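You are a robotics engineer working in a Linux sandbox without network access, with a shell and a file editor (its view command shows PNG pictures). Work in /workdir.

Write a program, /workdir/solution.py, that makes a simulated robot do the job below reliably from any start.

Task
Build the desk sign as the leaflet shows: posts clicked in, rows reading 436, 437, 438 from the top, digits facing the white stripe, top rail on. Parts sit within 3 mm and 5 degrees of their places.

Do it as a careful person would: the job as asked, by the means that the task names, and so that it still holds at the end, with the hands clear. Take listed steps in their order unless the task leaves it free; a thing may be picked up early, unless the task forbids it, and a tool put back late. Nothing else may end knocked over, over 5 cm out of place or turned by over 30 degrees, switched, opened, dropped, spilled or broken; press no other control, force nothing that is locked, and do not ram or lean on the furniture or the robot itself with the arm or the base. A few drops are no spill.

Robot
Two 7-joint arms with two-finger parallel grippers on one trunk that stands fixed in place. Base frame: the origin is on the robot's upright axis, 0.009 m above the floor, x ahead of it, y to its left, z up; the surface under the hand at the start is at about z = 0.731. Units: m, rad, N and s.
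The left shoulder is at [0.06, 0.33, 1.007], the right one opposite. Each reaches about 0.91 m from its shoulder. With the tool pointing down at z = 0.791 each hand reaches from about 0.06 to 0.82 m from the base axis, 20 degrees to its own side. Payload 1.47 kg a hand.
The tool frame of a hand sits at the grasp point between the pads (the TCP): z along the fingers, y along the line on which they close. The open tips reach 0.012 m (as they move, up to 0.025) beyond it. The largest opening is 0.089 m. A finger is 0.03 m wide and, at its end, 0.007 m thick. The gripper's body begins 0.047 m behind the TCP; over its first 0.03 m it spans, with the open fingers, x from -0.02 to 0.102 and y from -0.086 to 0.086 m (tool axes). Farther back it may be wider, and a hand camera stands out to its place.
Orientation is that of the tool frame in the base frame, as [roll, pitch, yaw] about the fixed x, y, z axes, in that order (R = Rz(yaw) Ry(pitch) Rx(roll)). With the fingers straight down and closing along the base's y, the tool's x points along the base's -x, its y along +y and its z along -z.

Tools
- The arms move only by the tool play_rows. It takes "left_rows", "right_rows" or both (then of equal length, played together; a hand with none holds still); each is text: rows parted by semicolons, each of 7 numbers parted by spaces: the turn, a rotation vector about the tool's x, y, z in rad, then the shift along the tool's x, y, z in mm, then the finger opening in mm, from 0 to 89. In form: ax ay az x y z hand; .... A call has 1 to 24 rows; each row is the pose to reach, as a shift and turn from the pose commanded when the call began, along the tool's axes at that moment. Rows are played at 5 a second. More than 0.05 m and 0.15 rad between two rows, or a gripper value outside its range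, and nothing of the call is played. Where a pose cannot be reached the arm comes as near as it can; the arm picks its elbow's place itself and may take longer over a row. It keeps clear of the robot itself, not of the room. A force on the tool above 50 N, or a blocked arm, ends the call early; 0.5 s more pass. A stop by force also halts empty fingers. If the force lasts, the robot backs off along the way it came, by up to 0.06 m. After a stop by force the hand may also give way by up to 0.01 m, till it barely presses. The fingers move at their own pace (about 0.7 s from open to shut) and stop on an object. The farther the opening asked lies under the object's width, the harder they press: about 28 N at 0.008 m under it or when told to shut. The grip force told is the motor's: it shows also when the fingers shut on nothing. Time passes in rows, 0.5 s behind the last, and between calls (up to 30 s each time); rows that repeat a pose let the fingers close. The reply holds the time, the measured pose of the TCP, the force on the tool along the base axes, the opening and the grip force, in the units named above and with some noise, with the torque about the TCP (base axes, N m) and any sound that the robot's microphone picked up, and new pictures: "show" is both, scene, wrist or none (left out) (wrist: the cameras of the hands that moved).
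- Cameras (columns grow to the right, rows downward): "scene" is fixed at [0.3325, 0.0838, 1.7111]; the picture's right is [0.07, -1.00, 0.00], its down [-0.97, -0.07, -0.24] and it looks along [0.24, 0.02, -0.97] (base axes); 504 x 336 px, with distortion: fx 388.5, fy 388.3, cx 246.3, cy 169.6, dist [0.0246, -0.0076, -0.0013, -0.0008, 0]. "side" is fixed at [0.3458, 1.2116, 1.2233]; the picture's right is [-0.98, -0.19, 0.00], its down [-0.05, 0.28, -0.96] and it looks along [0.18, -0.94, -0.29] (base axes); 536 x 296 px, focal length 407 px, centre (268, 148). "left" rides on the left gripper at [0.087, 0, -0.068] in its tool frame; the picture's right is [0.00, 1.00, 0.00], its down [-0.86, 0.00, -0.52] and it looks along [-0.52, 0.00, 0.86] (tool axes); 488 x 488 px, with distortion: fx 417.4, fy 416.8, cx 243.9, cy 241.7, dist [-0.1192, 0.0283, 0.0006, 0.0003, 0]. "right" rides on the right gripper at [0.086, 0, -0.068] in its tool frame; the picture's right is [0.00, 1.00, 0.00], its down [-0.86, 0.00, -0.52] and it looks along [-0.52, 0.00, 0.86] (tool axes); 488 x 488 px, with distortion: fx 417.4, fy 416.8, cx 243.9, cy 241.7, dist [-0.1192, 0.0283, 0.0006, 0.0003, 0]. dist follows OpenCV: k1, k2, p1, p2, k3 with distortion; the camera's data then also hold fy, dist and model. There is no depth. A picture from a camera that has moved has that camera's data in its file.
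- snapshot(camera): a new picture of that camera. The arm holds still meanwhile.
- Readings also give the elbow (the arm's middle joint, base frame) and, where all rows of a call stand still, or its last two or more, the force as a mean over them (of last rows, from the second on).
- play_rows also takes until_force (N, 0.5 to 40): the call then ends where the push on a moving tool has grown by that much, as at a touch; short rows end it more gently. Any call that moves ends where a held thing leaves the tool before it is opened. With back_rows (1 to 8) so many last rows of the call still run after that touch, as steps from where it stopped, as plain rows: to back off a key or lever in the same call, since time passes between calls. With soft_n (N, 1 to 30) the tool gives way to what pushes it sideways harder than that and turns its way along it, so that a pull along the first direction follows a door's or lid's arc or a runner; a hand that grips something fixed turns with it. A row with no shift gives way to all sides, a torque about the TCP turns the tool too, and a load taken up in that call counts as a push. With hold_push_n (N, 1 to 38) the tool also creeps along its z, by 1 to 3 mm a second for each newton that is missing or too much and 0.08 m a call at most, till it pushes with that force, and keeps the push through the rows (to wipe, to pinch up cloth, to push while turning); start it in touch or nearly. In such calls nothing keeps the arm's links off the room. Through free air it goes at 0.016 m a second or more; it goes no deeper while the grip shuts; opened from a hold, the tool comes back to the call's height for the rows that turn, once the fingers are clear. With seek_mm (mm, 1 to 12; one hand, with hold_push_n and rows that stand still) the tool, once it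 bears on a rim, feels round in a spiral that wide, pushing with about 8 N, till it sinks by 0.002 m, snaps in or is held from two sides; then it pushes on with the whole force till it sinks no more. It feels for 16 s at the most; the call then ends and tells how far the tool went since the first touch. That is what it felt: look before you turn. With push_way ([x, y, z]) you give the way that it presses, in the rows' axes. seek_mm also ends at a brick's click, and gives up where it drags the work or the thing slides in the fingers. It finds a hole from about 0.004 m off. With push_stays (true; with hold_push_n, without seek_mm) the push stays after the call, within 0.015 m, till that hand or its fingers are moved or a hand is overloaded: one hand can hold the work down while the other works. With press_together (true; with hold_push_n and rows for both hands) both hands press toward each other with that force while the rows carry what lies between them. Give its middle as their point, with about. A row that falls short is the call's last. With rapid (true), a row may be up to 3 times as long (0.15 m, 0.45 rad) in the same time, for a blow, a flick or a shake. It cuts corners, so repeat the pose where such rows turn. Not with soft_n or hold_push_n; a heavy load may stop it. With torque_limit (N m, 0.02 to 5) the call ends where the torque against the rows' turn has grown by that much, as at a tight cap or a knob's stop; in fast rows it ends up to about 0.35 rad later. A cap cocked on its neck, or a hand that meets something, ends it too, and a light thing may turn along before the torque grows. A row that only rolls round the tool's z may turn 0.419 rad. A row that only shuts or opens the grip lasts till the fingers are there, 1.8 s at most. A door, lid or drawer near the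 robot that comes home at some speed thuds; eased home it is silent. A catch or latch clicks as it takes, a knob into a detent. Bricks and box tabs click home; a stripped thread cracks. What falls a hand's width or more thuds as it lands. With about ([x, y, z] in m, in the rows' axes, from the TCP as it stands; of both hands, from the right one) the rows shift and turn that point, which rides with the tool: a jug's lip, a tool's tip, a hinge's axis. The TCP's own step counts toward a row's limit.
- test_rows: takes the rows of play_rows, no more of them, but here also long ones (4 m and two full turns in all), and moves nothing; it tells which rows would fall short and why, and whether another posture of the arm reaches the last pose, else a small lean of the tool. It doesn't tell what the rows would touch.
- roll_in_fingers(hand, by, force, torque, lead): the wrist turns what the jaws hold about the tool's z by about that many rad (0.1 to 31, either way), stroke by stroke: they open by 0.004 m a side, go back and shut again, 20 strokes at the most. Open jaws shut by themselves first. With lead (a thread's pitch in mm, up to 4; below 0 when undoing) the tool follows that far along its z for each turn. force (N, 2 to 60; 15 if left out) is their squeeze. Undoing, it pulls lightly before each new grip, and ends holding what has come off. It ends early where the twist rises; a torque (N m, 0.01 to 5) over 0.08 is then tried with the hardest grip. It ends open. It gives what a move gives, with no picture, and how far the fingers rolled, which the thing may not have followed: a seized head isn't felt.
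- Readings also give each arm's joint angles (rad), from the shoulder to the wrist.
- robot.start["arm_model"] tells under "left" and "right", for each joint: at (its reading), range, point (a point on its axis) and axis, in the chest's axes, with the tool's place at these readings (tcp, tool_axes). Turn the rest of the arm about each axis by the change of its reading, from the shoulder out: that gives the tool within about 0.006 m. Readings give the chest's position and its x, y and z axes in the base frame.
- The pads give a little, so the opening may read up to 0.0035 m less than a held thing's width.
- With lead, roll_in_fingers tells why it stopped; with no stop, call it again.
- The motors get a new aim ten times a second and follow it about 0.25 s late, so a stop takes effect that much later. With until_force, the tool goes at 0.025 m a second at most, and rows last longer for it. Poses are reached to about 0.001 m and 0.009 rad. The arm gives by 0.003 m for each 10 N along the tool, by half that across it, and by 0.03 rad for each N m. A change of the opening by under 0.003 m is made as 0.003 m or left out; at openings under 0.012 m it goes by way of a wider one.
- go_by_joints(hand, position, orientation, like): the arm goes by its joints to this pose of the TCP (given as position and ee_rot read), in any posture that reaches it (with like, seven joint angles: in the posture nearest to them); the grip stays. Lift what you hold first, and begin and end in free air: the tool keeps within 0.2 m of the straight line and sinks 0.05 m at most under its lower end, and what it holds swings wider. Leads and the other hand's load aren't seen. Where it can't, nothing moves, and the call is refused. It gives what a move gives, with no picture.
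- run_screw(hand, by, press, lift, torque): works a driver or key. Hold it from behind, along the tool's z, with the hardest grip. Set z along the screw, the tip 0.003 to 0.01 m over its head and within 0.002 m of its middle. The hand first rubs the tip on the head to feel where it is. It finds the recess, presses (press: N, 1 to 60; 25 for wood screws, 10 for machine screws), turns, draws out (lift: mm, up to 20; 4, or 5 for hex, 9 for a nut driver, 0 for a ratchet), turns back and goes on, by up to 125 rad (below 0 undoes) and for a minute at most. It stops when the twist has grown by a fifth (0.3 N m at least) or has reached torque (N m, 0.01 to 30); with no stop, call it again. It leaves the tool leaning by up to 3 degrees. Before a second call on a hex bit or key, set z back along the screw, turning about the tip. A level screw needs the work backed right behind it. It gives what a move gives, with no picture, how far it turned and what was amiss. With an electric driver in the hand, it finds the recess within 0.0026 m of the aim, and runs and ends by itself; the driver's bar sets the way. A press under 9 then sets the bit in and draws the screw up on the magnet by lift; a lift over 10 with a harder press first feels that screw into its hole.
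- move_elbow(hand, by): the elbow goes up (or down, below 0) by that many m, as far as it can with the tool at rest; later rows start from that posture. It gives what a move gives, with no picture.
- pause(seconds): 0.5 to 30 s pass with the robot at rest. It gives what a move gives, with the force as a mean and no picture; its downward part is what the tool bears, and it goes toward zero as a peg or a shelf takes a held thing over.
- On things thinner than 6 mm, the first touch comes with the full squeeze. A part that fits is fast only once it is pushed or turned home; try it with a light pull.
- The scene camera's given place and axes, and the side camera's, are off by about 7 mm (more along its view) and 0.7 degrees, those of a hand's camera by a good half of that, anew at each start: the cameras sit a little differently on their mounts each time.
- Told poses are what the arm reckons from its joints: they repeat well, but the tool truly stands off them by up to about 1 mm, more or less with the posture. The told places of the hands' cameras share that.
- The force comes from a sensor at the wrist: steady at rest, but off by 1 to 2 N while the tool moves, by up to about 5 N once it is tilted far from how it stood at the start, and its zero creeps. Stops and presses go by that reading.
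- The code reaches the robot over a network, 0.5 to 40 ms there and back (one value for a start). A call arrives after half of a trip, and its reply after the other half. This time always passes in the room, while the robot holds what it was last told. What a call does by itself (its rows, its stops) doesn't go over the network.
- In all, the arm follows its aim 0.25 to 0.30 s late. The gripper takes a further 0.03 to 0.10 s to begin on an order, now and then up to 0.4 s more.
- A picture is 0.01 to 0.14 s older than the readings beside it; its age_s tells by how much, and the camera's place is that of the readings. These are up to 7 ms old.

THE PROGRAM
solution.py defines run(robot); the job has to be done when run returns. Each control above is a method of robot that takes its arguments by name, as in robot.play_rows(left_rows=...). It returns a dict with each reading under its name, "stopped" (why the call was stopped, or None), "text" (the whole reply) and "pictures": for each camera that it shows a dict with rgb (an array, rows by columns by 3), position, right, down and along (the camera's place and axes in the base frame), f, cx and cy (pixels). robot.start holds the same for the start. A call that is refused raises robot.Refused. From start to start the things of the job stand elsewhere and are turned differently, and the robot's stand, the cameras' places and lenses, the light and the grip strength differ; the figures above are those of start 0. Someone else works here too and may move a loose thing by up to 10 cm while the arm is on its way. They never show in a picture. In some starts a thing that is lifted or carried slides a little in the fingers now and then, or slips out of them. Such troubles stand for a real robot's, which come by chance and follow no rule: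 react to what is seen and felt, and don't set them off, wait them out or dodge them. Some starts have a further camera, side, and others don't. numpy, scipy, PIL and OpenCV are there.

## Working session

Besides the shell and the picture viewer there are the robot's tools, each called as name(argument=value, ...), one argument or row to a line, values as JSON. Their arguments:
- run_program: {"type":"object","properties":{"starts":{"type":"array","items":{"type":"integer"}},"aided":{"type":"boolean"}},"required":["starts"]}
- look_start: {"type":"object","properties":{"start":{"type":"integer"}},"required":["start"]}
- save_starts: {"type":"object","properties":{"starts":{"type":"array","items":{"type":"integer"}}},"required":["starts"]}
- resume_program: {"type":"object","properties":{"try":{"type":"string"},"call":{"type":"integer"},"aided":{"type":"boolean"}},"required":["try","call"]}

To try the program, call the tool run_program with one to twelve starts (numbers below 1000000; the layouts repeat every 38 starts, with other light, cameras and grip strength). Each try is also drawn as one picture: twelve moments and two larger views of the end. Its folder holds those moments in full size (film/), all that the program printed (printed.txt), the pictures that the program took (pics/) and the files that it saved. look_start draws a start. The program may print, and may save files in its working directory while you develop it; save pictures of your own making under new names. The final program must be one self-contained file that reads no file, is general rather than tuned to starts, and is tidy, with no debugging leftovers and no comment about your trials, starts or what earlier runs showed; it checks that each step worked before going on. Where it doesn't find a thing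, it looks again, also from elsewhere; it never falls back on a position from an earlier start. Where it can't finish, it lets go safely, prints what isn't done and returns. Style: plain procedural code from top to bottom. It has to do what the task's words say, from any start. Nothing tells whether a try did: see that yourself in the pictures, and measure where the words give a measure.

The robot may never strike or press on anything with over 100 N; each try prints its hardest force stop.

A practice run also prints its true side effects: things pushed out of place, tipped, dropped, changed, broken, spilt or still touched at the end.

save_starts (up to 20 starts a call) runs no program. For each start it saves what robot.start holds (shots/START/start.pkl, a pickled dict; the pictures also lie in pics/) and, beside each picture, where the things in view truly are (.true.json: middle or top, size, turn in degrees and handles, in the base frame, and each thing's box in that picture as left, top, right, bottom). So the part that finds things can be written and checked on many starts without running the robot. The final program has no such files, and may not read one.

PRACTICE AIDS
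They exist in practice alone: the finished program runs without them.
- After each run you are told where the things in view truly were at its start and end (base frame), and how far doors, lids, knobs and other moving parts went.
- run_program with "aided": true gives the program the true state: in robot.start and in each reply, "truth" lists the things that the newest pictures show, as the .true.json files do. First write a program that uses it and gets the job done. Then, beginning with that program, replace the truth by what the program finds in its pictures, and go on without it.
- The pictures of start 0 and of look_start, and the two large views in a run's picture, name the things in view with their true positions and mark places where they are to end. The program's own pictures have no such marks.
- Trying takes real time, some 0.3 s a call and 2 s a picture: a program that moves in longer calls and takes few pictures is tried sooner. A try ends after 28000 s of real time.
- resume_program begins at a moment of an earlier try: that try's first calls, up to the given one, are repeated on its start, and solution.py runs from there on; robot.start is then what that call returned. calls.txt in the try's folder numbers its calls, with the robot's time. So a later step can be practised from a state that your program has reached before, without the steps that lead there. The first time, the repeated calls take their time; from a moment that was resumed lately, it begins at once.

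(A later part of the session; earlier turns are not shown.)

View /workdir/v/m0.png

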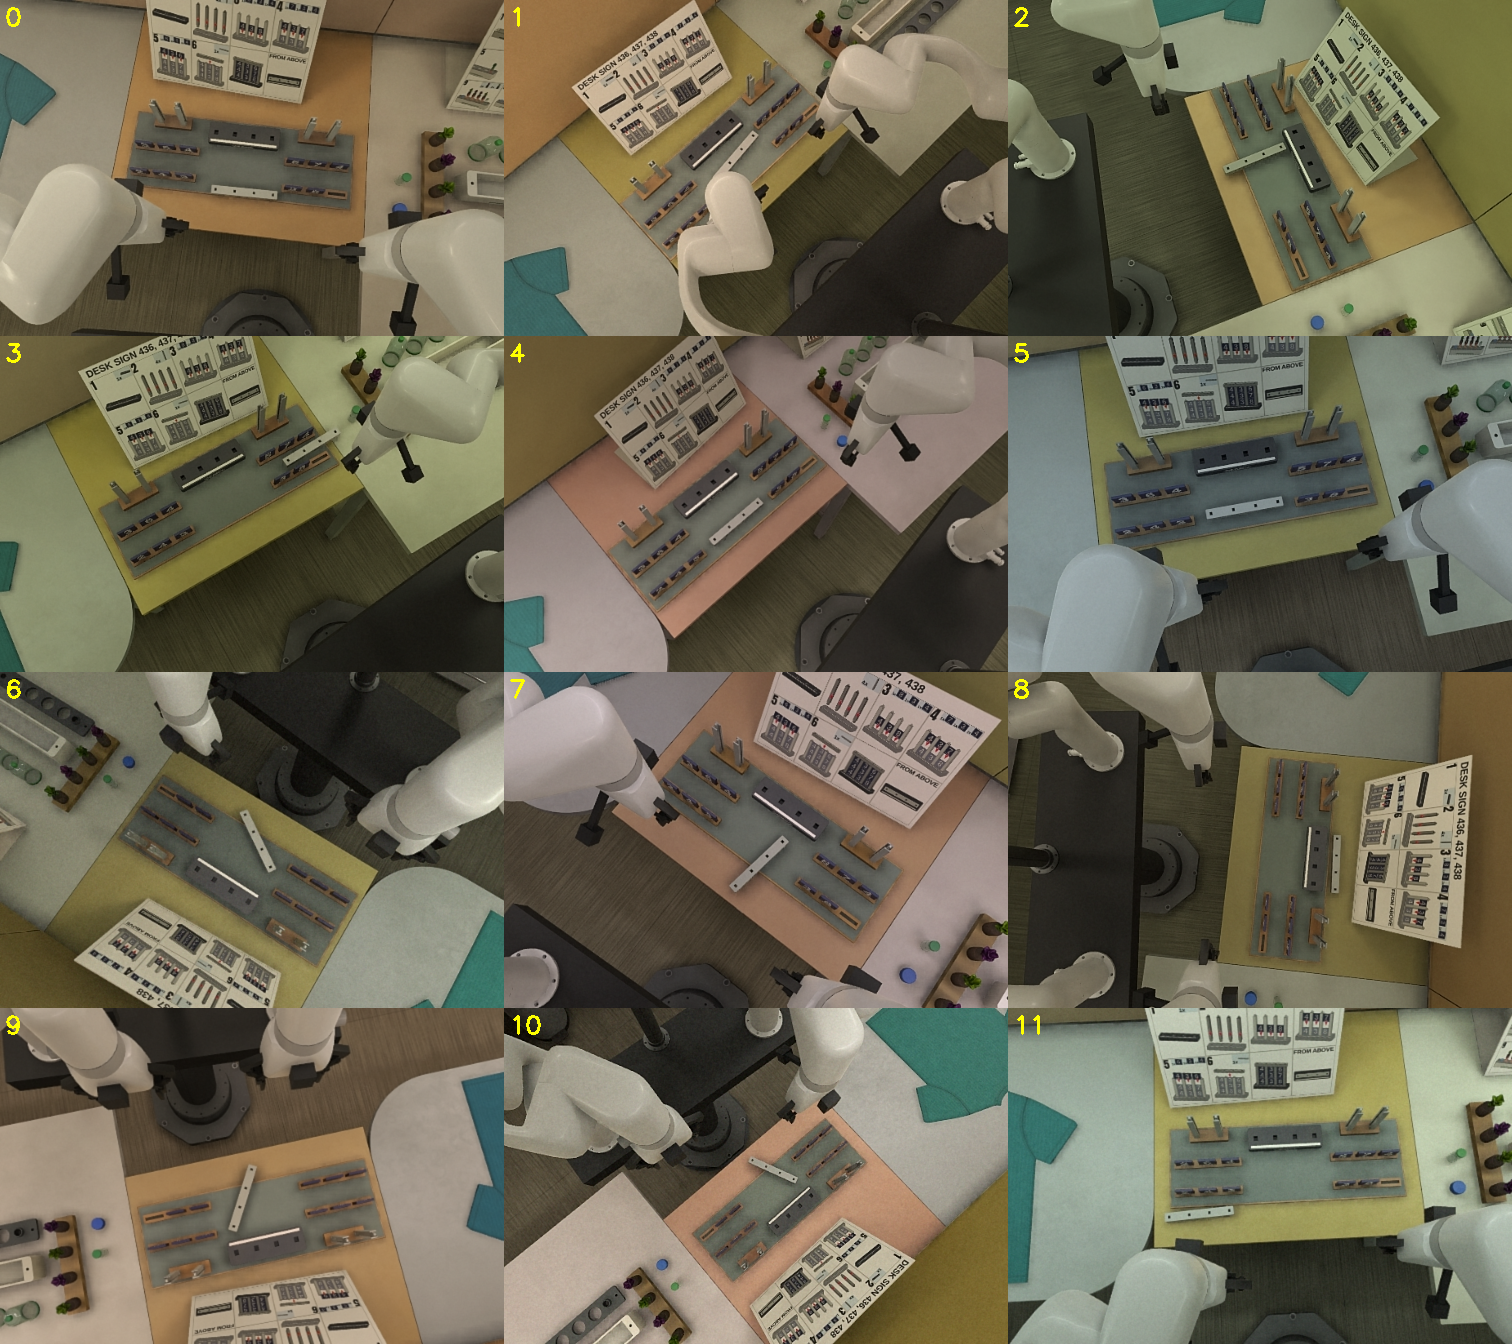

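```bash
cd /workdir; cat > lib0.py <<'E'
import cv2, numpy as np, pickle, json
def load(s): return pickle.load(open(f'/workdir/shots/{s}/start.pkl','rb'))
def truth(s):
    out={}
    import glob
    for f in glob.glob(f'/workdir/shots/{s}/pics/*.true.json'):
        for t in json.load(open(f))['things']:
            out[(t['name'],tuple(t['centre']))]=t
    return list(out.values())
def project(p,P):
    P=np.asarray(P,float); d=P-p['position']
    x=d@p['right']; y=d@p['down']; z=d@p['along']
    x=x/z;y=y/z
    if 'dist' in p:
        k1,k2,p1,p2,k3=p['dist']; r2=x*x+y*y; g=1+k1*r2+k2*r2*r2+k3*r2**3
        x,y=x*g+2*p1*x*y+p2*(r2+2*x*x), y*g+p1*(r2+2*y*y)+2*p2*x*y
    return np.stack([p['f']*x+p['cx'], p.get('fy',p['f'])*y+p['cy']],-1)
def ortho(p,z,x0=0.35,x1=0.85,y0=-0.35,y1=0.5,res=0.001):
    xs=np.arange(x1,x0,-res); ys=np.arange(y1,y0,-res)
    X,Y=np.meshgrid(xs,ys,indexing='ij')
    uv=project(p,np.stack([X,Y,np.full_like(X,z)],-1)).astype(np.float32)
    return cv2.remap(p['rgb'],uv[...,0],uv[...,1],cv2.INTER_CUBIC)
E
python3 -c "
from lib0 import *
for s in range(38):
    T=truth(s)
    r=[t for t in T if 'rail' in t['name']]
    p=sorted([t for t in T if 'post' in t['name']],key=lambda t:-t['centre'][1])
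    tl=[t for t in T if 'tile' in t['name']]
    print(s,len(T),len(tl),[ (t['centre'],t['size'],t['yaw'],t['tilt']) for t in r], p[0]['centre'],p[-1]['centre'],p[0]['size'],p[0]['yaw'],tl[0]['size'], set(t['name'] for t in T if not any(k in t['name'] for k in ['rail','post','tile'])))
ims=[]
for s in range(38):
    st=load(s); im=ortho(st['pictures']['scene'],0.745,res=0.0022)[...,::-1].copy()
    cv2.putText(im,str(s),(5,25),0,0.8,(0,255,255),2); ims.append(im)
ims+= [ims[0]*0]*2
cv2.imwrite('v/m0.png',np.vstack([np.hstack(ims[i*4:i*4+4]) for i in range(5)]))
cv2.imwrite('v/m1.png',np.vstack([np.hstack(ims[i*4:i*4+4]) for i in range(5,10)]))
"
```

```text
0 16 10 [([0.514, 0.089, 0.748], [0.165, 0.021, 0.015], 88.0, 0)] [0.688, 0.314, 0.81] [0.667, -0.117, 0.81] [0.013, 0.015, 0.137] -93.0 [0.042, 0.006, 0.038] {'filler cap'}
1 16 11 [([0.599, 0.057, 0.75], [0.185, 0.024, 0.017], -82.0, 0)] [0.699, 0.317, 0.819] [0.709, -0.167, 0.819] [0.015, 0.017, 0.154] -89.0 [0.047, 0.006, 0.043] set()
2 16 10 [([0.603, 0.179, 0.763], [0.183, 0.023, 0.017], -170.0, 0)] [0.732, 0.388, 0.832] [0.786, -0.089, 0.832] [0.015, 0.017, 0.152] -84.0 [0.047, 0.006, 0.043] {'propagator deck'}
3 16 9 [([0.58, -0.162, 0.767], [0.174, 0.022, 0.016], -91.0, 0)] [0.721, 0.317, 0.832] [0.691, -0.136, 0.832] [0.014, 0.016, 0.144] -94.0 [0.044, 0.006, 0.04] {'filler cap', 'purple cutting'}
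4 16 9 [([0.578, 0.059, 0.754], [0.182, 0.023, 0.017], -97.0, 0)] [0.753, 0.278, 0.823] [0.697, -0.195, 0.823] [0.015, 0.017, 0.151] -97.0 [0.047, 0.006, 0.042] {'filler cap', 'purple cutting'}
5 16 10 [([0.601, 0.051, 0.761], [0.169, 0.022, 0.016], -92.0, 0)] [0.746, 0.266, 0.824] [0.73, -0.174, 0.824] [0.014, 0.016, 0.14] -92.0 [0.043, 0.006, 0.039] {'filler cap'}
6 16 11 [([0.475, 0.061, 0.765], [0.177, 0.023, 0.016], 64.0, 0)] [0.614, 0.297, 0.831] [0.667, -0.163, 0.831] [0.014, 0.016, 0.147] -83.0 [0.045, 0.006, 0.041] set()
7 16 10 [([0.528, 0.057, 0.767], [0.162, 0.021, 0.015], 167.0, 0)] [0.702, 0.278, 0.828] [0.673, -0.145, 0.828] [0.013, 0.015, 0.135] -94.0 [0.041, 0.006, 0.038] {'sign parts board'}
8 16 10 [([0.759, -0.022, 0.757], [0.169, 0.022, 0.016], 86.0, 0)] [0.739, 0.212, 0.83] [0.69, -0.227, 0.83] [0.014, 0.016, 0.14] -96.0 [0.043, 0.006, 0.039] {'purple cutting'}
9 16 11 [([0.569, 0.125, 0.761], [0.175, 0.022, 0.016], 154.0, 0)] [0.7, 0.395, 0.827] [0.731, -0.061, 0.827] [0.014, 0.016, 0.145] -86.0 [0.045, 0.006, 0.041] set()
10 16 10 [([0.488, 0.038, 0.755], [0.162, 0.021, 0.015], 28.0, 0)] [0.629, 0.224, 0.816] [0.66, -0.199, 0.816] [0.013, 0.015, 0.135] -86.0 [0.041, 0.006, 0.038] {'sign parts board'}
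11 16 10 [([0.514, 0.318, 0.751], [0.163, 0.021, 0.015], -80.0, 0)] [0.704, 0.34, 0.822] [0.752, -0.085, 0.822] [0.013, 0.015, 0.136] -84.0 [0.042, 0.006, 0.038] {'filler cap'}
12 16 11 [([0.467, 0.033, 0.753], [0.181, 0.023, 0.017], 104.0, 20)] [0.637, 0.296, 0.824] [0.687, -0.174, 0.824] [0.015, 0.017, 0.15] -84.0 [0.046, 0.006, 0.042] set()
13 16 10 [([0.523, 0.219, 0.754], [0.168, 0.021, 0.016], 146.0, 6)] [0.694, 0.426, 0.819] [0.746, -0.01, 0.819] [0.014, 0.016, 0.139] -83.0 [0.043, 0.006, 0.039] {'filler cap'}
14 16 11 [([0.437, 0.235, 0.756], [0.182, 0.023, 0.017], -78.0, 20)] [0.623, 0.405, 0.827] [0.661, -0.07, 0.827] [0.015, 0.017, 0.151] -85.0 [0.047, 0.006, 0.042] set()
15 16 10 [([0.496, 0.008, 0.764], [0.16, 0.02, 0.015], 8.0, 6)] [0.68, 0.246, 0.825] [0.669, -0.172, 0.825] [0.013, 0.015, 0.133] -91.0 [0.041, 0.006, 0.037] {'sign parts board'}
16 16 10 [([0.547, 0.121, 0.762], [0.162, 0.021, 0.015], 160.0, 6)] [0.722, 0.335, 0.824] [0.721, -0.09, 0.824] [0.013, 0.015, 0.135] -90.0 [0.042, 0.006, 0.038] {'filler cap'}
17 16 11 [([0.52, -0.003, 0.759], [0.165, 0.021, 0.015], -78.0, 0)] [0.675, 0.206, 0.821] [0.695, -0.226, 0.821] [0.013, 0.015, 0.138] -87.0 [0.042, 0.006, 0.038] set()
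18 16 10 [([0.51, 0.06, 0.754], [0.163, 0.021, 0.015], -87.0, 0)] [0.633, 0.279, 0.815] [0.653, -0.147, 0.815] [0.013, 0.015, 0.135] -87.0 [0.042, 0.006, 0.038] {'sign parts board'}
19 16 11 [([0.525, 0.012, 0.76], [0.168, 0.022, 0.016], -142.0, 0)] [0.669, 0.202, 0.823] [0.681, -0.238, 0.823] [0.014, 0.016, 0.14] -88.0 [0.043, 0.006, 0.039] set()
20 16 11 [([0.478, 0.019, 0.755], [0.181, 0.023, 0.017], -54.0, 0)] [0.641, 0.261, 0.823] [0.656, -0.212, 0.823] [0.015, 0.017, 0.151] -88.0 [0.046, 0.006, 0.042] set()
21 16 10 [([0.53, 0.045, 0.763], [0.163, 0.021, 0.015], 18.0, 0)] [0.688, 0.242, 0.824] [0.707, -0.186, 0.824] [0.013, 0.015, 0.136] -88.0 [0.042, 0.006, 0.038] {'sign parts board'}
22 16 10 [([0.547, 0.072, 0.75], [0.174, 0.022, 0.016], -90.0, 0)] [0.688, 0.3, 0.816] [0.689, -0.155, 0.816] [0.014, 0.016, 0.145] -90.0 [0.044, 0.006, 0.04] {'sign parts board'}
23 16 11 [([0.519, 0.058, 0.749], [0.165, 0.021, 0.015], -134.0, 7)] [0.725, 0.283, 0.813] [0.699, -0.148, 0.813] [0.013, 0.015, 0.137] -93.0 [0.042, 0.006, 0.038] set()
24 16 11 [([0.516, 0.036, 0.75], [0.182, 0.023, 0.017], 137.0, 0)] [0.689, 0.235, 0.818] [0.67, -0.24, 0.818] [0.015, 0.017, 0.151] -92.0 [0.047, 0.006, 0.042] set()
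25 16 10 [([0.62, 0.415, 0.748], [0.167, 0.021, 0.016], -167.0, 0)] [0.688, 0.315, 0.821] [0.7, -0.123, 0.821] [0.014, 0.016, 0.139] -88.0 [0.043, 0.006, 0.039] {'sign parts board'}
26 16 11 [([0.537, -0.014, 0.755], [0.182, 0.023, 0.017], 173.0, 0)] [0.678, 0.301, 0.823] [0.729, -0.173, 0.823] [0.015, 0.017, 0.151] -84.0 [0.047, 0.006, 0.042] set()
27 16 11 [([0.542, -0.002, 0.762], [0.17, 0.022, 0.016], -176.0, 0)] [0.715, 0.234, 0.826] [0.677, -0.21, 0.826] [0.014, 0.016, 0.142] -95.0 [0.044, 0.006, 0.04] set()
28 16 11 [([0.504, 0.063, 0.76], [0.178, 0.023, 0.017], -125.0, 0)] [0.683, 0.273, 0.827] [0.685, -0.192, 0.827] [0.014, 0.017, 0.148] -90.0 [0.045, 0.006, 0.041] set()
29 16 10 [([0.524, 0.202, 0.752], [0.159, 0.02, 0.015], -29.0, 7)] [0.682, 0.416, 0.812] [0.717, 0.001, 0.812] [0.013, 0.015, 0.132] -85.0 [0.041, 0.006, 0.037] {'filler cap'}
30 16 10 [([0.619, -0.073, 0.751], [0.164, 0.021, 0.015], -87.0, 0)] [0.699, 0.323, 0.813] [0.728, -0.106, 0.813] [0.013, 0.015, 0.137] -86.0 [0.042, 0.006, 0.038] {'sign parts board'}
31 16 10 [([0.499, 0.008, 0.759], [0.175, 0.022, 0.016], -95.0, 23)] [0.685, 0.364, 0.827] [0.691, -0.095, 0.827] [0.014, 0.016, 0.146] -89.0 [0.045, 0.006, 0.041] {'filler cap'}
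32 16 10 [([0.616, -0.009, 0.762], [0.161, 0.021, 0.015], -90.0, 0)] [0.716, 0.203, 0.822] [0.725, -0.218, 0.822] [0.013, 0.015, 0.134] -89.0 [0.041, 0.006, 0.037] {'purple cutting'}
33 16 11 [([0.461, 0.103, 0.751], [0.173, 0.022, 0.016], 170.0, 7)] [0.639, 0.276, 0.816] [0.648, -0.177, 0.816] [0.014, 0.016, 0.144] -89.0 [0.044, 0.006, 0.04] set()
34 16 10 [([0.606, 0.1, 0.756], [0.16, 0.02, 0.015], -160.0, 0)] [0.765, 0.235, 0.816] [0.715, -0.18, 0.816] [0.013, 0.015, 0.133] -97.0 [0.041, 0.006, 0.037] {'filler cap'}
35 16 9 [([0.572, 0.063, 0.761], [0.16, 0.02, 0.015], 33.0, 0)] [0.742, 0.244, 0.821] [0.706, -0.172, 0.821] [0.013, 0.015, 0.133] -95.0 [0.041, 0.006, 0.037] {'filler cap', 'purple cutting'}
36 16 11 [([0.542, 0.037, 0.764], [0.168, 0.021, 0.016], 72.0, 0)] [0.688, 0.246, 0.827] [0.693, -0.193, 0.827] [0.014, 0.016, 0.14] -89.0 [0.043, 0.006, 0.039] set()
37 15 10 [([0.535, -0.02, 0.762], [0.185, 0.024, 0.017], -28.0, 0)] [0.667, 0.285, 0.831] [0.709, -0.197, 0.831] [0.015, 0.017, 0.154] -85.0 [0.047, 0.006, 0.043] set()
```

View /workdir/v/m0.png

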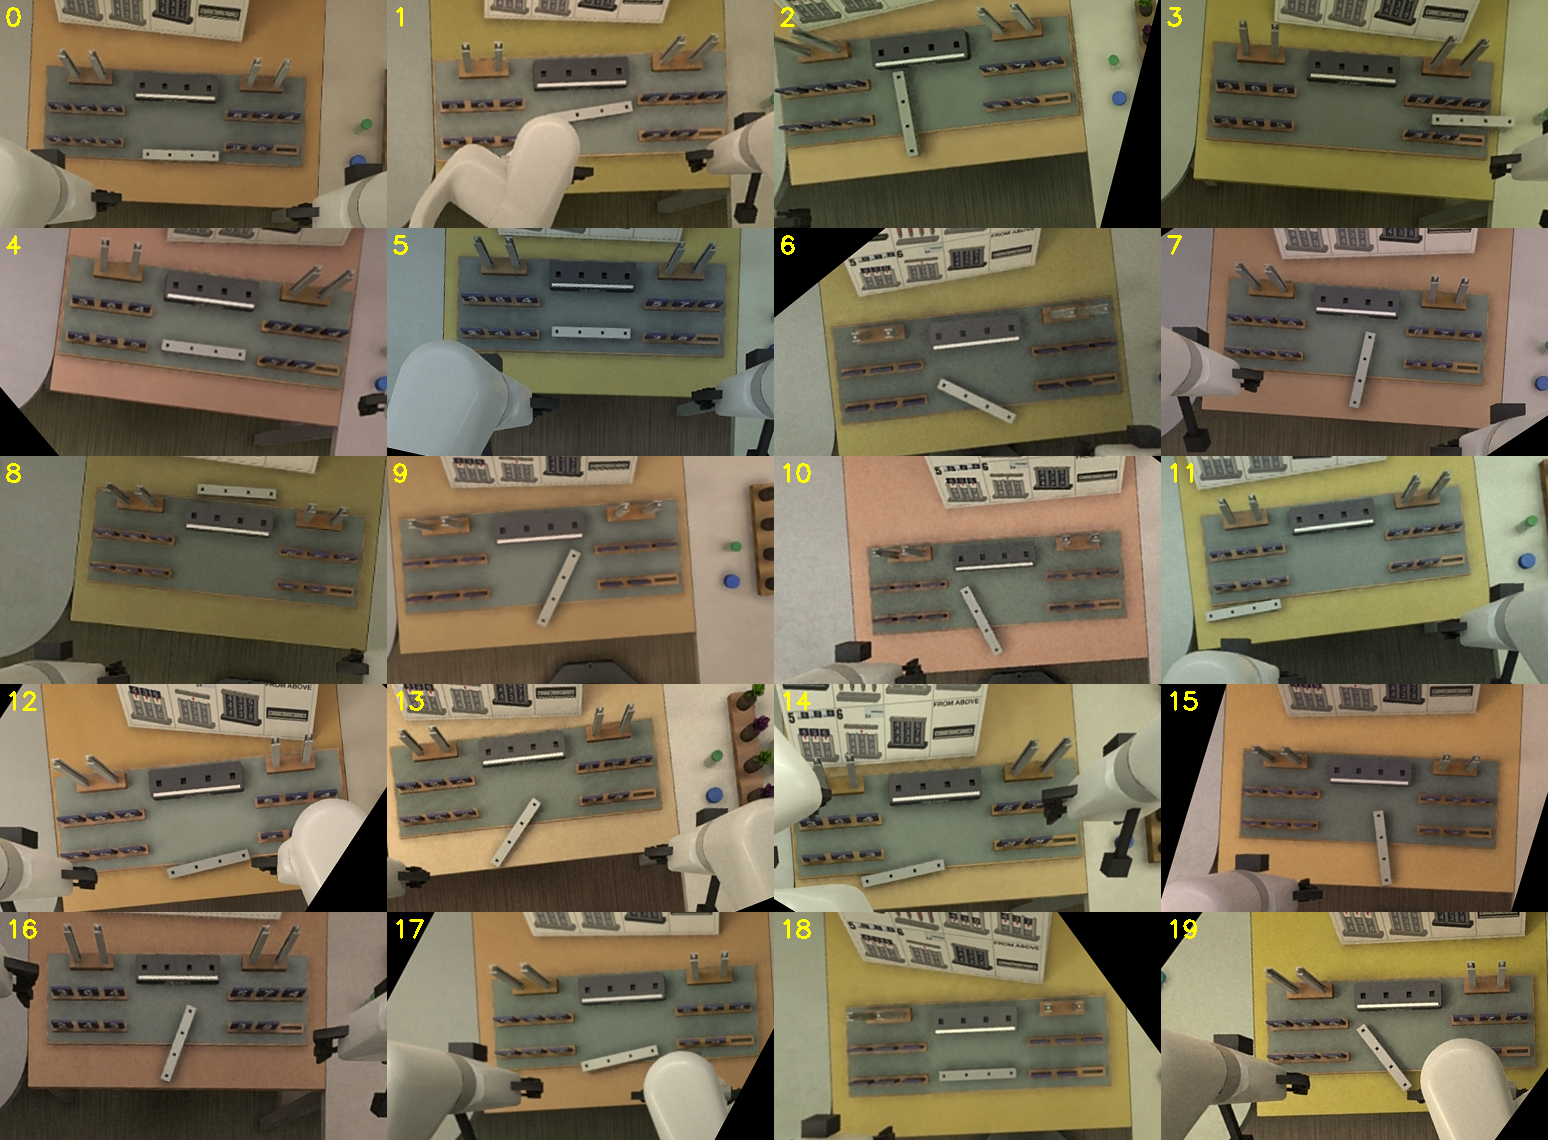

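View /workdir/v/m1.png

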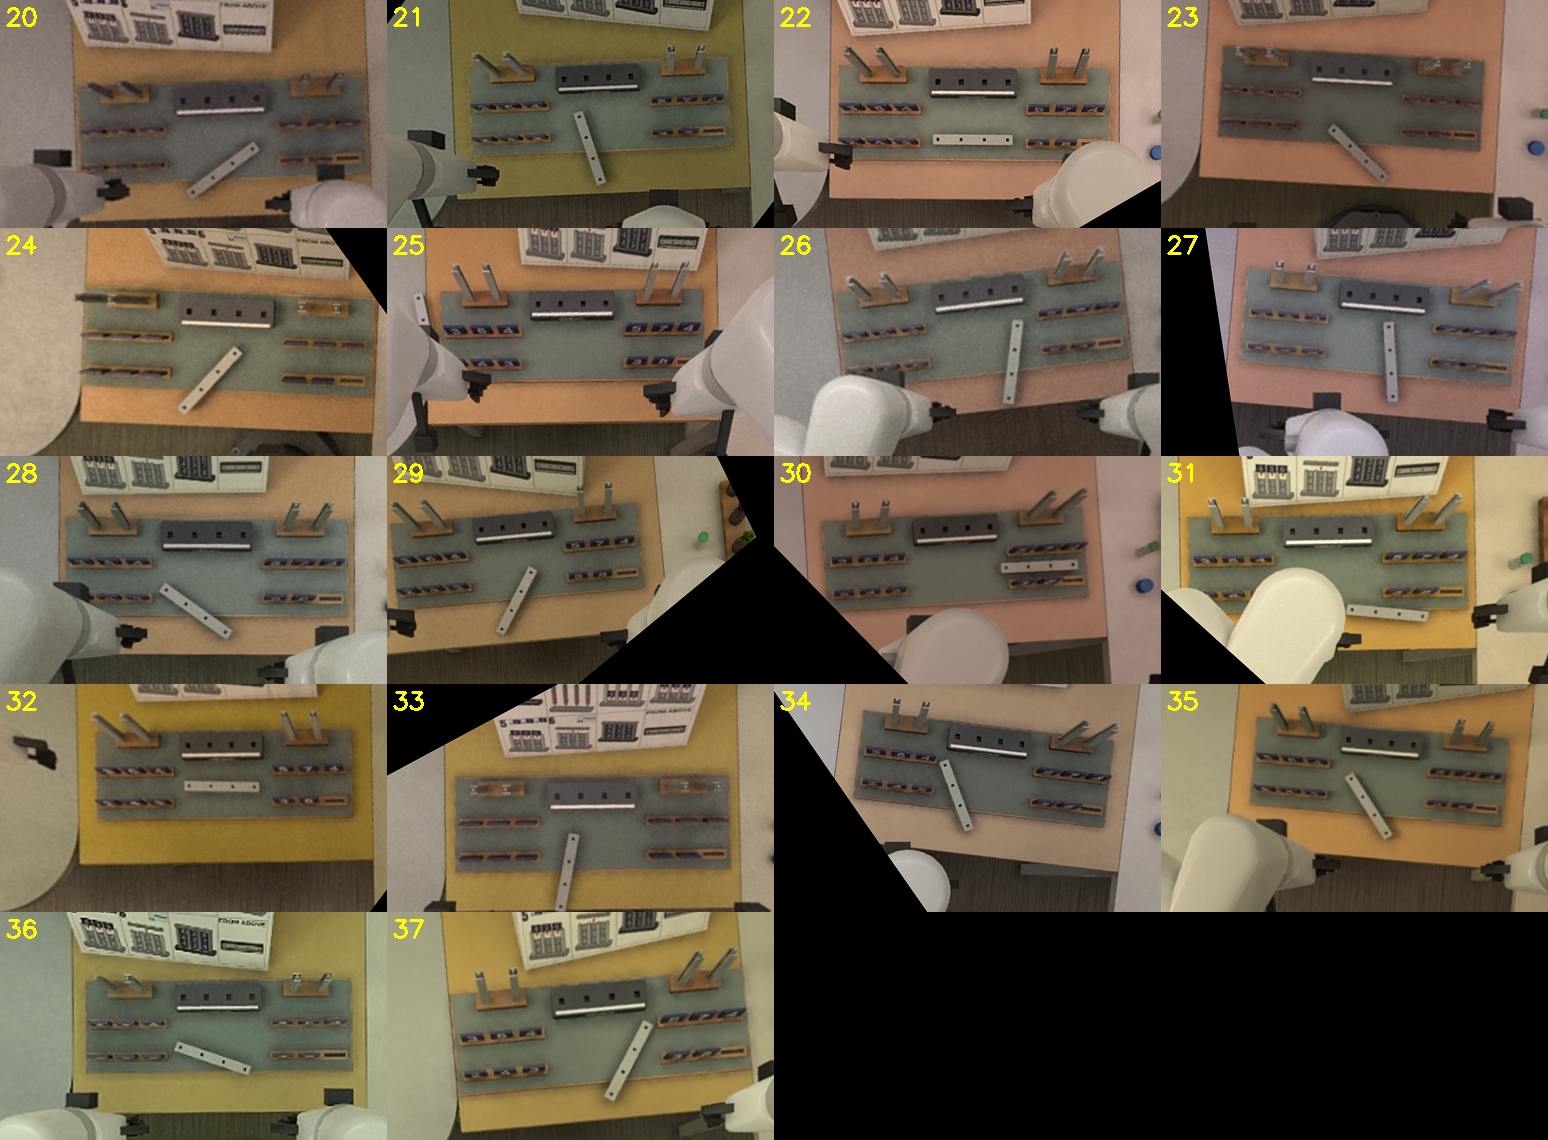

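```bash
cd /workdir; cat > solution.py <<'E'
import numpy as np, pickle
from scipy.spatial.transform import Rotation as Rot

def pose(r, h):
    return np.array(r[h + "_position"]), Rot.from_euler("xyz", r[h + "_ee_rot"]).as_matrix()

DOWN = np.diag([-1., 1., -1.])
def run(robot):
    st = {"r": robot.start}
    shots = []
    def move(h, p, R, g=89, **kw):
        p0, R0 = pose(st["r"], h)
        d = R0.T @ (np.array(p) - p0); w = Rot.from_matrix(R0.T @ R).as_rotvec()
        n = int(max(2, np.ceil(np.linalg.norm(d) / 0.04), np.ceil(np.linalg.norm(w) / 0.13)))
        rows = "; ".join(" ".join("%.4f" % v for v in [*(w * k / n), *(d * 1000 * k / n), g]) for k in range(1, n + 1))
        st["r"] = robot.play_rows(**{h + "_rows": rows}, **kw)
        p1, R1 = pose(st["r"], h)
        print(h, np.round(p, 4), "err", np.round((p1 - p) * 1000, 2), np.round(Rot.from_matrix(R1 @ R.T).as_rotvec(), 4), st["r"]["stopped"], st["r"][h + "_joint angles"])
        return st["r"]
    def snap(h):
        r = robot.snapshot(camera=h)
        shots.append(r)
        return r
    Ry = lambda a: Rot.from_euler("y", a, degrees=True).as_matrix()
    Rz = lambda a: Rot.from_euler("z", a, degrees=True).as_matrix()
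    h = "left"
    move(h, [0.66, 0.18, 1.03], Ry(-25) @ DOWN); r = snap(h); print(r["text"]); print(r.keys())
    move(h, [0.70, 0.10, 0.97], Ry(-25) @ DOWN); snap(h)
    move(h, [0.70, 0.20, 0.97], Ry(-25) @ DOWN); snap(h)
    move(h, [0.66, 0.285, 0.92], DOWN); snap(h)
    move(h, [0.70, 0.285, 0.905], DOWN); snap(h)
    move(h, [0.74, 0.285, 0.92], Ry(15) @ DOWN); snap(h)
    move(h, [0.69, 0.30, 0.92], Rz(-60) @ DOWN); snap(h)
    move(h, [0.60, 0.29, 0.92], DOWN)
    move(h, [0.60, 0.29, 0.82], DOWN); snap(h)
    move(h, [0.53, 0.29, 0.82], DOWN); snap(h)
    move(h, [0.52, 0.09, 0.82], DOWN); snap(h)
    move(h, [0.66, 0.09, 0.82], DOWN); snap(h)
    r = move(h, [0.66, 0.09, 0.82], DOWN, g=0); snap(h); print(r["text"])
    snap("side"); snap("scene")
    pickle.dump(shots, open("shots.pkl", "wb"))
E
```

```text
(no output)
```

run_program(
  starts=[0],
  aided=true,
)

```text
start 0: the program ran to its end; ended at 20 s after 27 calls; force stops 0; side effects: none; picture: runs/003_start0/film.png
truly, at the start (base frame, m): number four tile middle [0.547, 0.296, 0.76], turned -93.0 degrees; number three tile middle [0.619, 0.349, 0.76], turned -93.0 degrees; number eight tile middle [0.528, -0.086, 0.76], turned -93.0 degrees; number four tile middle [0.614, 0.238, 0.76], turned -93.0 degrees; number three tile middle [0.531, -0.031, 0.76], turned -93.0 degrees; number seven tile middle [0.598, -0.09, 0.76], turned -93.0 degrees; number four tile middle [0.595, -0.145, 0.76], turned -93.0 degrees; number three tile middle [0.544, 0.241, 0.76], turned -93.0 degrees; number six tile middle [0.617, 0.293, 0.76], turned -93.0 degrees; sign top rail middle [0.514, 0.089, 0.748], turned 88.0 degrees; grooved post middle [0.688, 0.314, 0.81], turned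 -93.0 degrees; grooved post middle [0.685, 0.256, 0.81], turned -93.0 degrees; grooved post middle [0.669, -0.059, 0.81], turned -93.0 degrees; grooved post middle [0.667, -0.117, 0.81], turned -93.0 degrees; number two tile middle [0.549, 0.352, 0.76], turned -93.0 degrees; filler cap middle [0.498, -0.301, 0.74], turned 87.0 degrees
truly, at the end (base frame, m): number four tile middle [0.547, 0.296, 0.76], turned -93.0 degrees; number three tile middle [0.619, 0.349, 0.76], turned -93.0 degrees; number eight tile middle [0.528, -0.086, 0.76], turned -93.0 degrees; number four tile middle [0.614, 0.238, 0.76], turned -93.0 degrees; number three tile middle [0.531, -0.031, 0.76], turned -93.0 degrees; number seven tile middle [0.598, -0.09, 0.76], turned -93.0 degrees; number four tile middle [0.595, -0.145, 0.76], turned -93.0 degrees; number three tile middle [0.544, 0.241, 0.76], turned -93.0 degrees; number six tile middle [0.617, 0.293, 0.76], turned -93.0 degrees; sign top rail middle [0.514, 0.089, 0.748], turned 88.0 degrees; grooved post middle [0.688, 0.314, 0.81], turned -93.0 degrees; grooved post middle [0.685, 0.256, 0.81], turned -93.0 degrees; grooved post middle [0.669, -0.059, 0.81], turned -93.0 degrees; grooved post middle [0.667, -0.117, 0.81], turned -93.0 degrees; sign foot middle [0.66, 0.099, 0.751], turned -93.0 degrees; sign parts board middle [0.602, 0.102, 0.743], turned -93.0 degrees
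left [0.66 0.18 1.03] err [0.2 0.2 0.2] [ 0.0033  0.0003 -0.0001] None [1.098, 0.269, -0.908, 1.796, 0.15, 0.754, -2.978]
taken
dict_keys(['stopped', 'text', 'taken', 'truth', 'pictures'])
left [0.7  0.1  0.97] err [ 0.5  0.  -0.7] [-0.0033  0.0033  0.0021] None [0.969, 0.555, -0.735, 1.588, 0.307, 0.728, -2.937]
left [0.7  0.2  0.97] err [-0.4 -1.4  0.8] [-0.0014 -0.0007 -0.0023] None [0.719, 0.387, -0.564, 1.752, 0.183, 0.634, -3.033]
left [0.66  0.285 0.92 ] err [-0.2  0.3  0.3] [-0.0016 -0.005  -0.0004] None [0.061, 0.478, 0.017, 1.534, -0.009, 1.124, -3.063]
left [0.7   0.285 0.905] err [-0.5 -0.7 -0.7] [-0.0016  0.     -0.0006] None [0.056, 0.648, 0.021, 1.311, -0.012, 1.183, -3.065]
left [0.74  0.285 0.92 ] err [-16.6   1.8  -6.6] [ 0.0035 -0.1098 -0.0011] None [0.051, 1.073, 0.044, 0.525, -0.03, 1.695, -3.07]
left [0.69 0.3  0.92] err [18.9 -6.5 -4. ] [0.0501 0.0794 0.6289] None [-0.457, 1.414, 1.841, 0.935, -1.578, 1.97, -3.056]
left [0.6  0.29 0.92] err [-0.2 -0.4  0.1] [ 0.0006 -0.002  -0.0036] None [-0.902, 1.539, 1.951, 1.716, -1.48, 1.943, -2.309]
left [0.6  0.29 0.82] err [-0.5 -0.5 -0.2] [-0.0006  0.005  -0.0006] None [-0.963, 1.679, 1.798, 1.819, -1.618, 1.819, -2.304]
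left [0.53 0.29 0.82] err [-0.1  0.3 -0.2] [ 0.0004 -0.005   0.0036] None [-1.141, 1.724, 1.803, 2.105, -1.593, 1.845, -2.194]
left [0.52 0.09 0.82] err [-0.3 -0.6  0.9] [-0.0056  0.001  -0.0056] None [-0.628, 1.662, 1.78, 1.916, -1.585, 1.794, -1.869]
left [0.66 0.09 0.82] err [0.4 0.7 0. ] [0.0006 0.002  0.0036] None [-0.339, 1.592, 1.765, 1.285, -1.646, 1.752, -2.201]
left [0.66 0.09 0.82] err [ 0.1 -0.3 -0.2] [0.0006 0.     0.0036] None [-0.337, 1.59, 1.763, 1.285, -1.644, 1.751, -2.197]
t: 20.1
left_position: [0.6601, 0.0897, 0.8198]
left_ee_rot: [3.141, 0.0, -3.138]
left_contact_force: [-0.2, 0.1, -0.1]
left_wrist_torque: [-0.01, -0.02, 0.0]
left_gripper_width: 0.0
left_grip_force: 22.4
left_joint angles: [-0.337, 1.59, 1.763, 1.285, -1.644, 1.751, -2.197]
left_elbow: [0.3541, 0.378, 1.011]
right_position: [0.3673, -0.1361, 1.0749]
right_ee_rot: [3.141, 0.0, -3.142]
right_contact_force: [-0.2, 0.4, 0.0]
right_wrist_torque: [-0.06, -0.02, 0.0]
right_gripper_width: 0.0888
right_grip_force: 0.1
right_joint angles: [1.023, -0.424, -0.365, 2.114, -0.148, 1.429, -2.433]
right_elbow: [0.036, -0.404, 1.294]
left joints allow a turn about the tool's z of: [0.698, -5.236]
chest position: [0.0, -0.0001, 1.0069]
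chest axes: [[1.0, 0.0, 0.0], [0.0, 1.0, 0.0], [0.0, 0.0, 1.0]]
```

```bash
cd /workdir; ls -R runs/003_start0 | head -80; cat runs/003_start0/calls.txt | cut -c1-200 | head -8; python3 -c "
import pickle,cv2,numpy as np
S=pickle.load(open('runs/003_start0/shots.pkl','rb'))
print(S[0]['taken'], S[0]['pictures'].keys())
ims=[s['pictures']['left']['rgb'][::-1,::-1,::-1] for s in S[:13]]
for i,im in enumerate(ims): cv2.imwrite(f'v/e{i}.png',cv2.resize(im,None,fx=2,fy=2,interpolation=cv2.INTER_CUBIC))
cv2.imwrite('v/a.png',np.vstack([np.hstack(ims[i*3+3:i*3+6]) for i in range(3)]))
print(S[11]['truth'])
"
```

```text
runs/003_start0:
calls.txt
film
film.png
pics
printed.txt
shots.pkl
solution.py

runs/003_start0/film:
00_0s.png
01_0s.png
02_6s.png
03_6s.png
04_12s.png
05_12s.png
06_18s.png
07_18s.png
08_20s.png
09_20s.png
10_20s.png
11_20s.png

runs/003_start0/pics:
000_left.json
000_left.png
000_right.json
000_right.png
000_scene.json
000_scene.png
000_side.json
000_side.png
002_left.json
002_left.png
004_left.json
004_left.png
007_left.json
007_left.png
009_left.json
009_left.png
011_left.json
011_left.png
013_left.json
013_left.png
016_left.json
016_left.png
019_left.json
019_left.png
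021_left.json
021_left.png
024_left.json
024_left.png
026_left.json
026_left.png
028_left.json
028_left.png
029_side.json
029_side.png
030_scene.json
030_scene.png
1 2.3 s play_rows
2 2.3 s snapshot
3 3.6 s play_rows
4 3.6 s snapshot
5 5.5 s play_rows
6 5.5 s snapshot
7 7.0 s play_rows
8 7.0 s snapshot
 dict_keys(['left'])Traceback (most recent call last):
  File "<string>", line 5, in <module>
    ims=[s['pictures']['left']['rgb'][::-1,::-1,::-1] for s in S[:13]]
         ~~~~~~~~~~~~~^^^^^^^^
KeyError: 'left'
```

View /workdir/v/e0.png

```text
The path /workdir/v/e0.png does not exist. Please provide a valid path.
```

View /workdir/v/a.png

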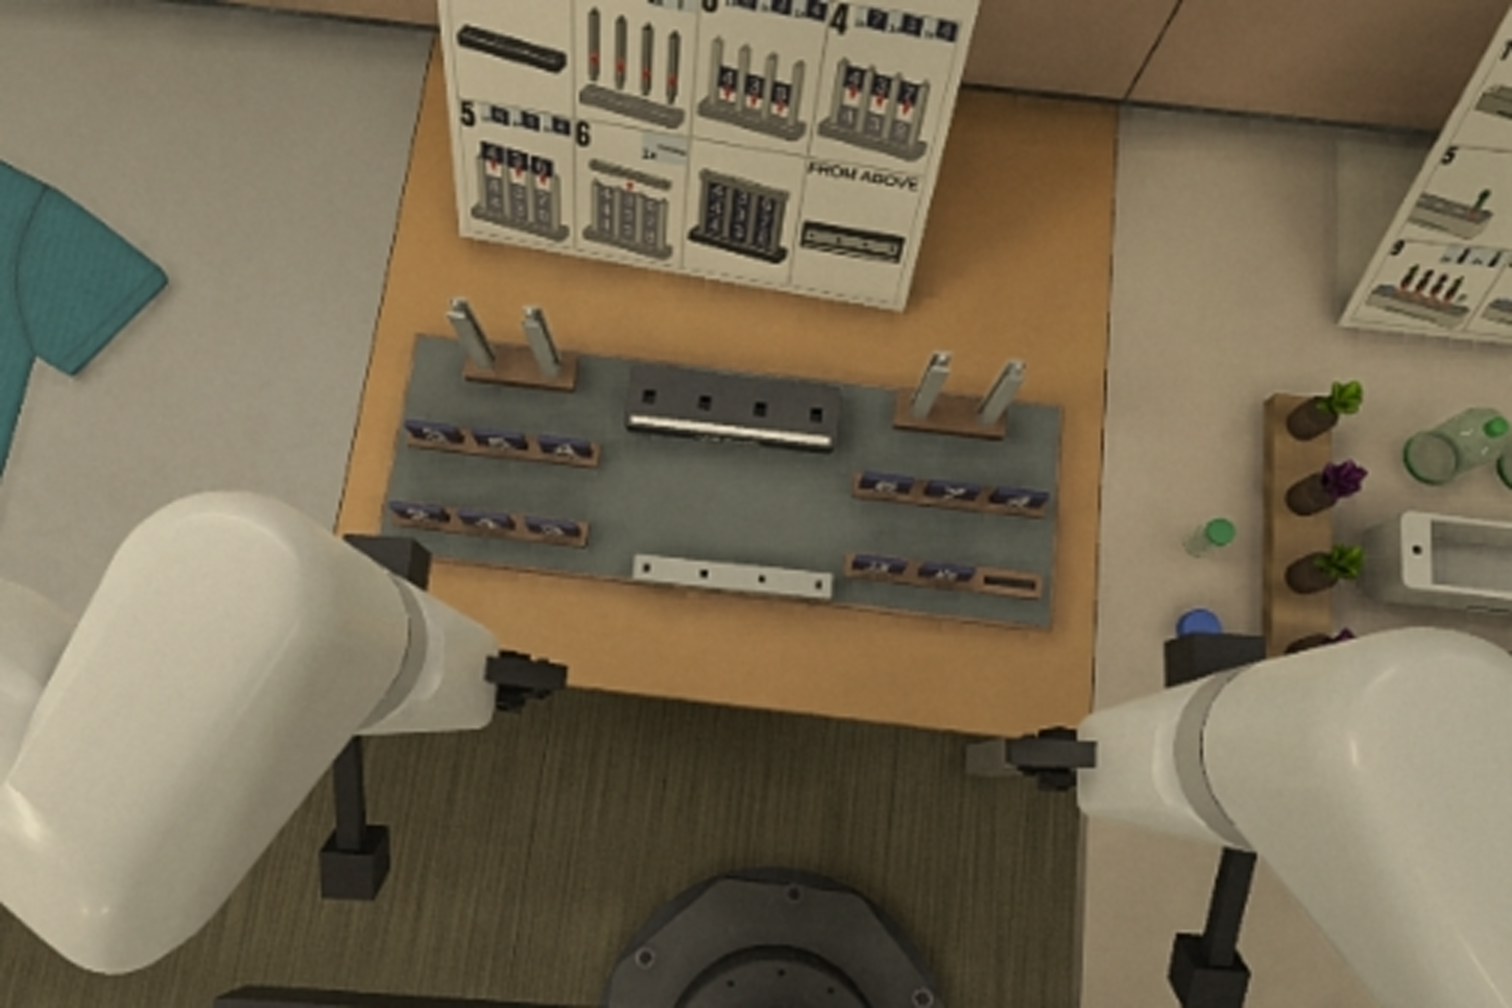

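```bash
cd /workdir; python3 -c "
import pickle,cv2,numpy as np
S=pickle.load(open('runs/003_start0/shots.pkl','rb'))
ims=[s['pictures']['left']['rgb'][::-1,::-1,::-1] for s in S[:12]]
for i,im in enumerate(ims): cv2.imwrite(f'v/e{i}.png',cv2.resize(im,None,fx=2,fy=2,interpolation=cv2.INTER_CUBIC))
cv2.imwrite('v/a.png',np.vstack([np.hstack(ims[i*3+3:i*3+6]) for i in range(3)]))
print([t for t in S[10]['truth'] if 'sign' in t['name']])
"
```

```text
[{'name': 'sign top rail', 'centre': [0.514, 0.089, 0.748], 'size': [0.165, 0.021, 0.015], 'yaw': 88.0, 'tilt': 0, 'foot_top_z': [0.741, 0.756]}, {'name': 'sign foot', 'centre': [0.66, 0.099, 0.751], 'size': [0.182, 0.056, 0.021], 'yaw': -93.0, 'tilt': 0, 'foot_top_z': [0.741, 0.762]}, {'name': 'sign parts board', 'centre': [0.602, 0.102, 0.743], 'size': [0.575, 0.201, 0.024], 'yaw': -93.0, 'tilt': 0, 'foot_top_z': [0.731, 0.755]}]
```

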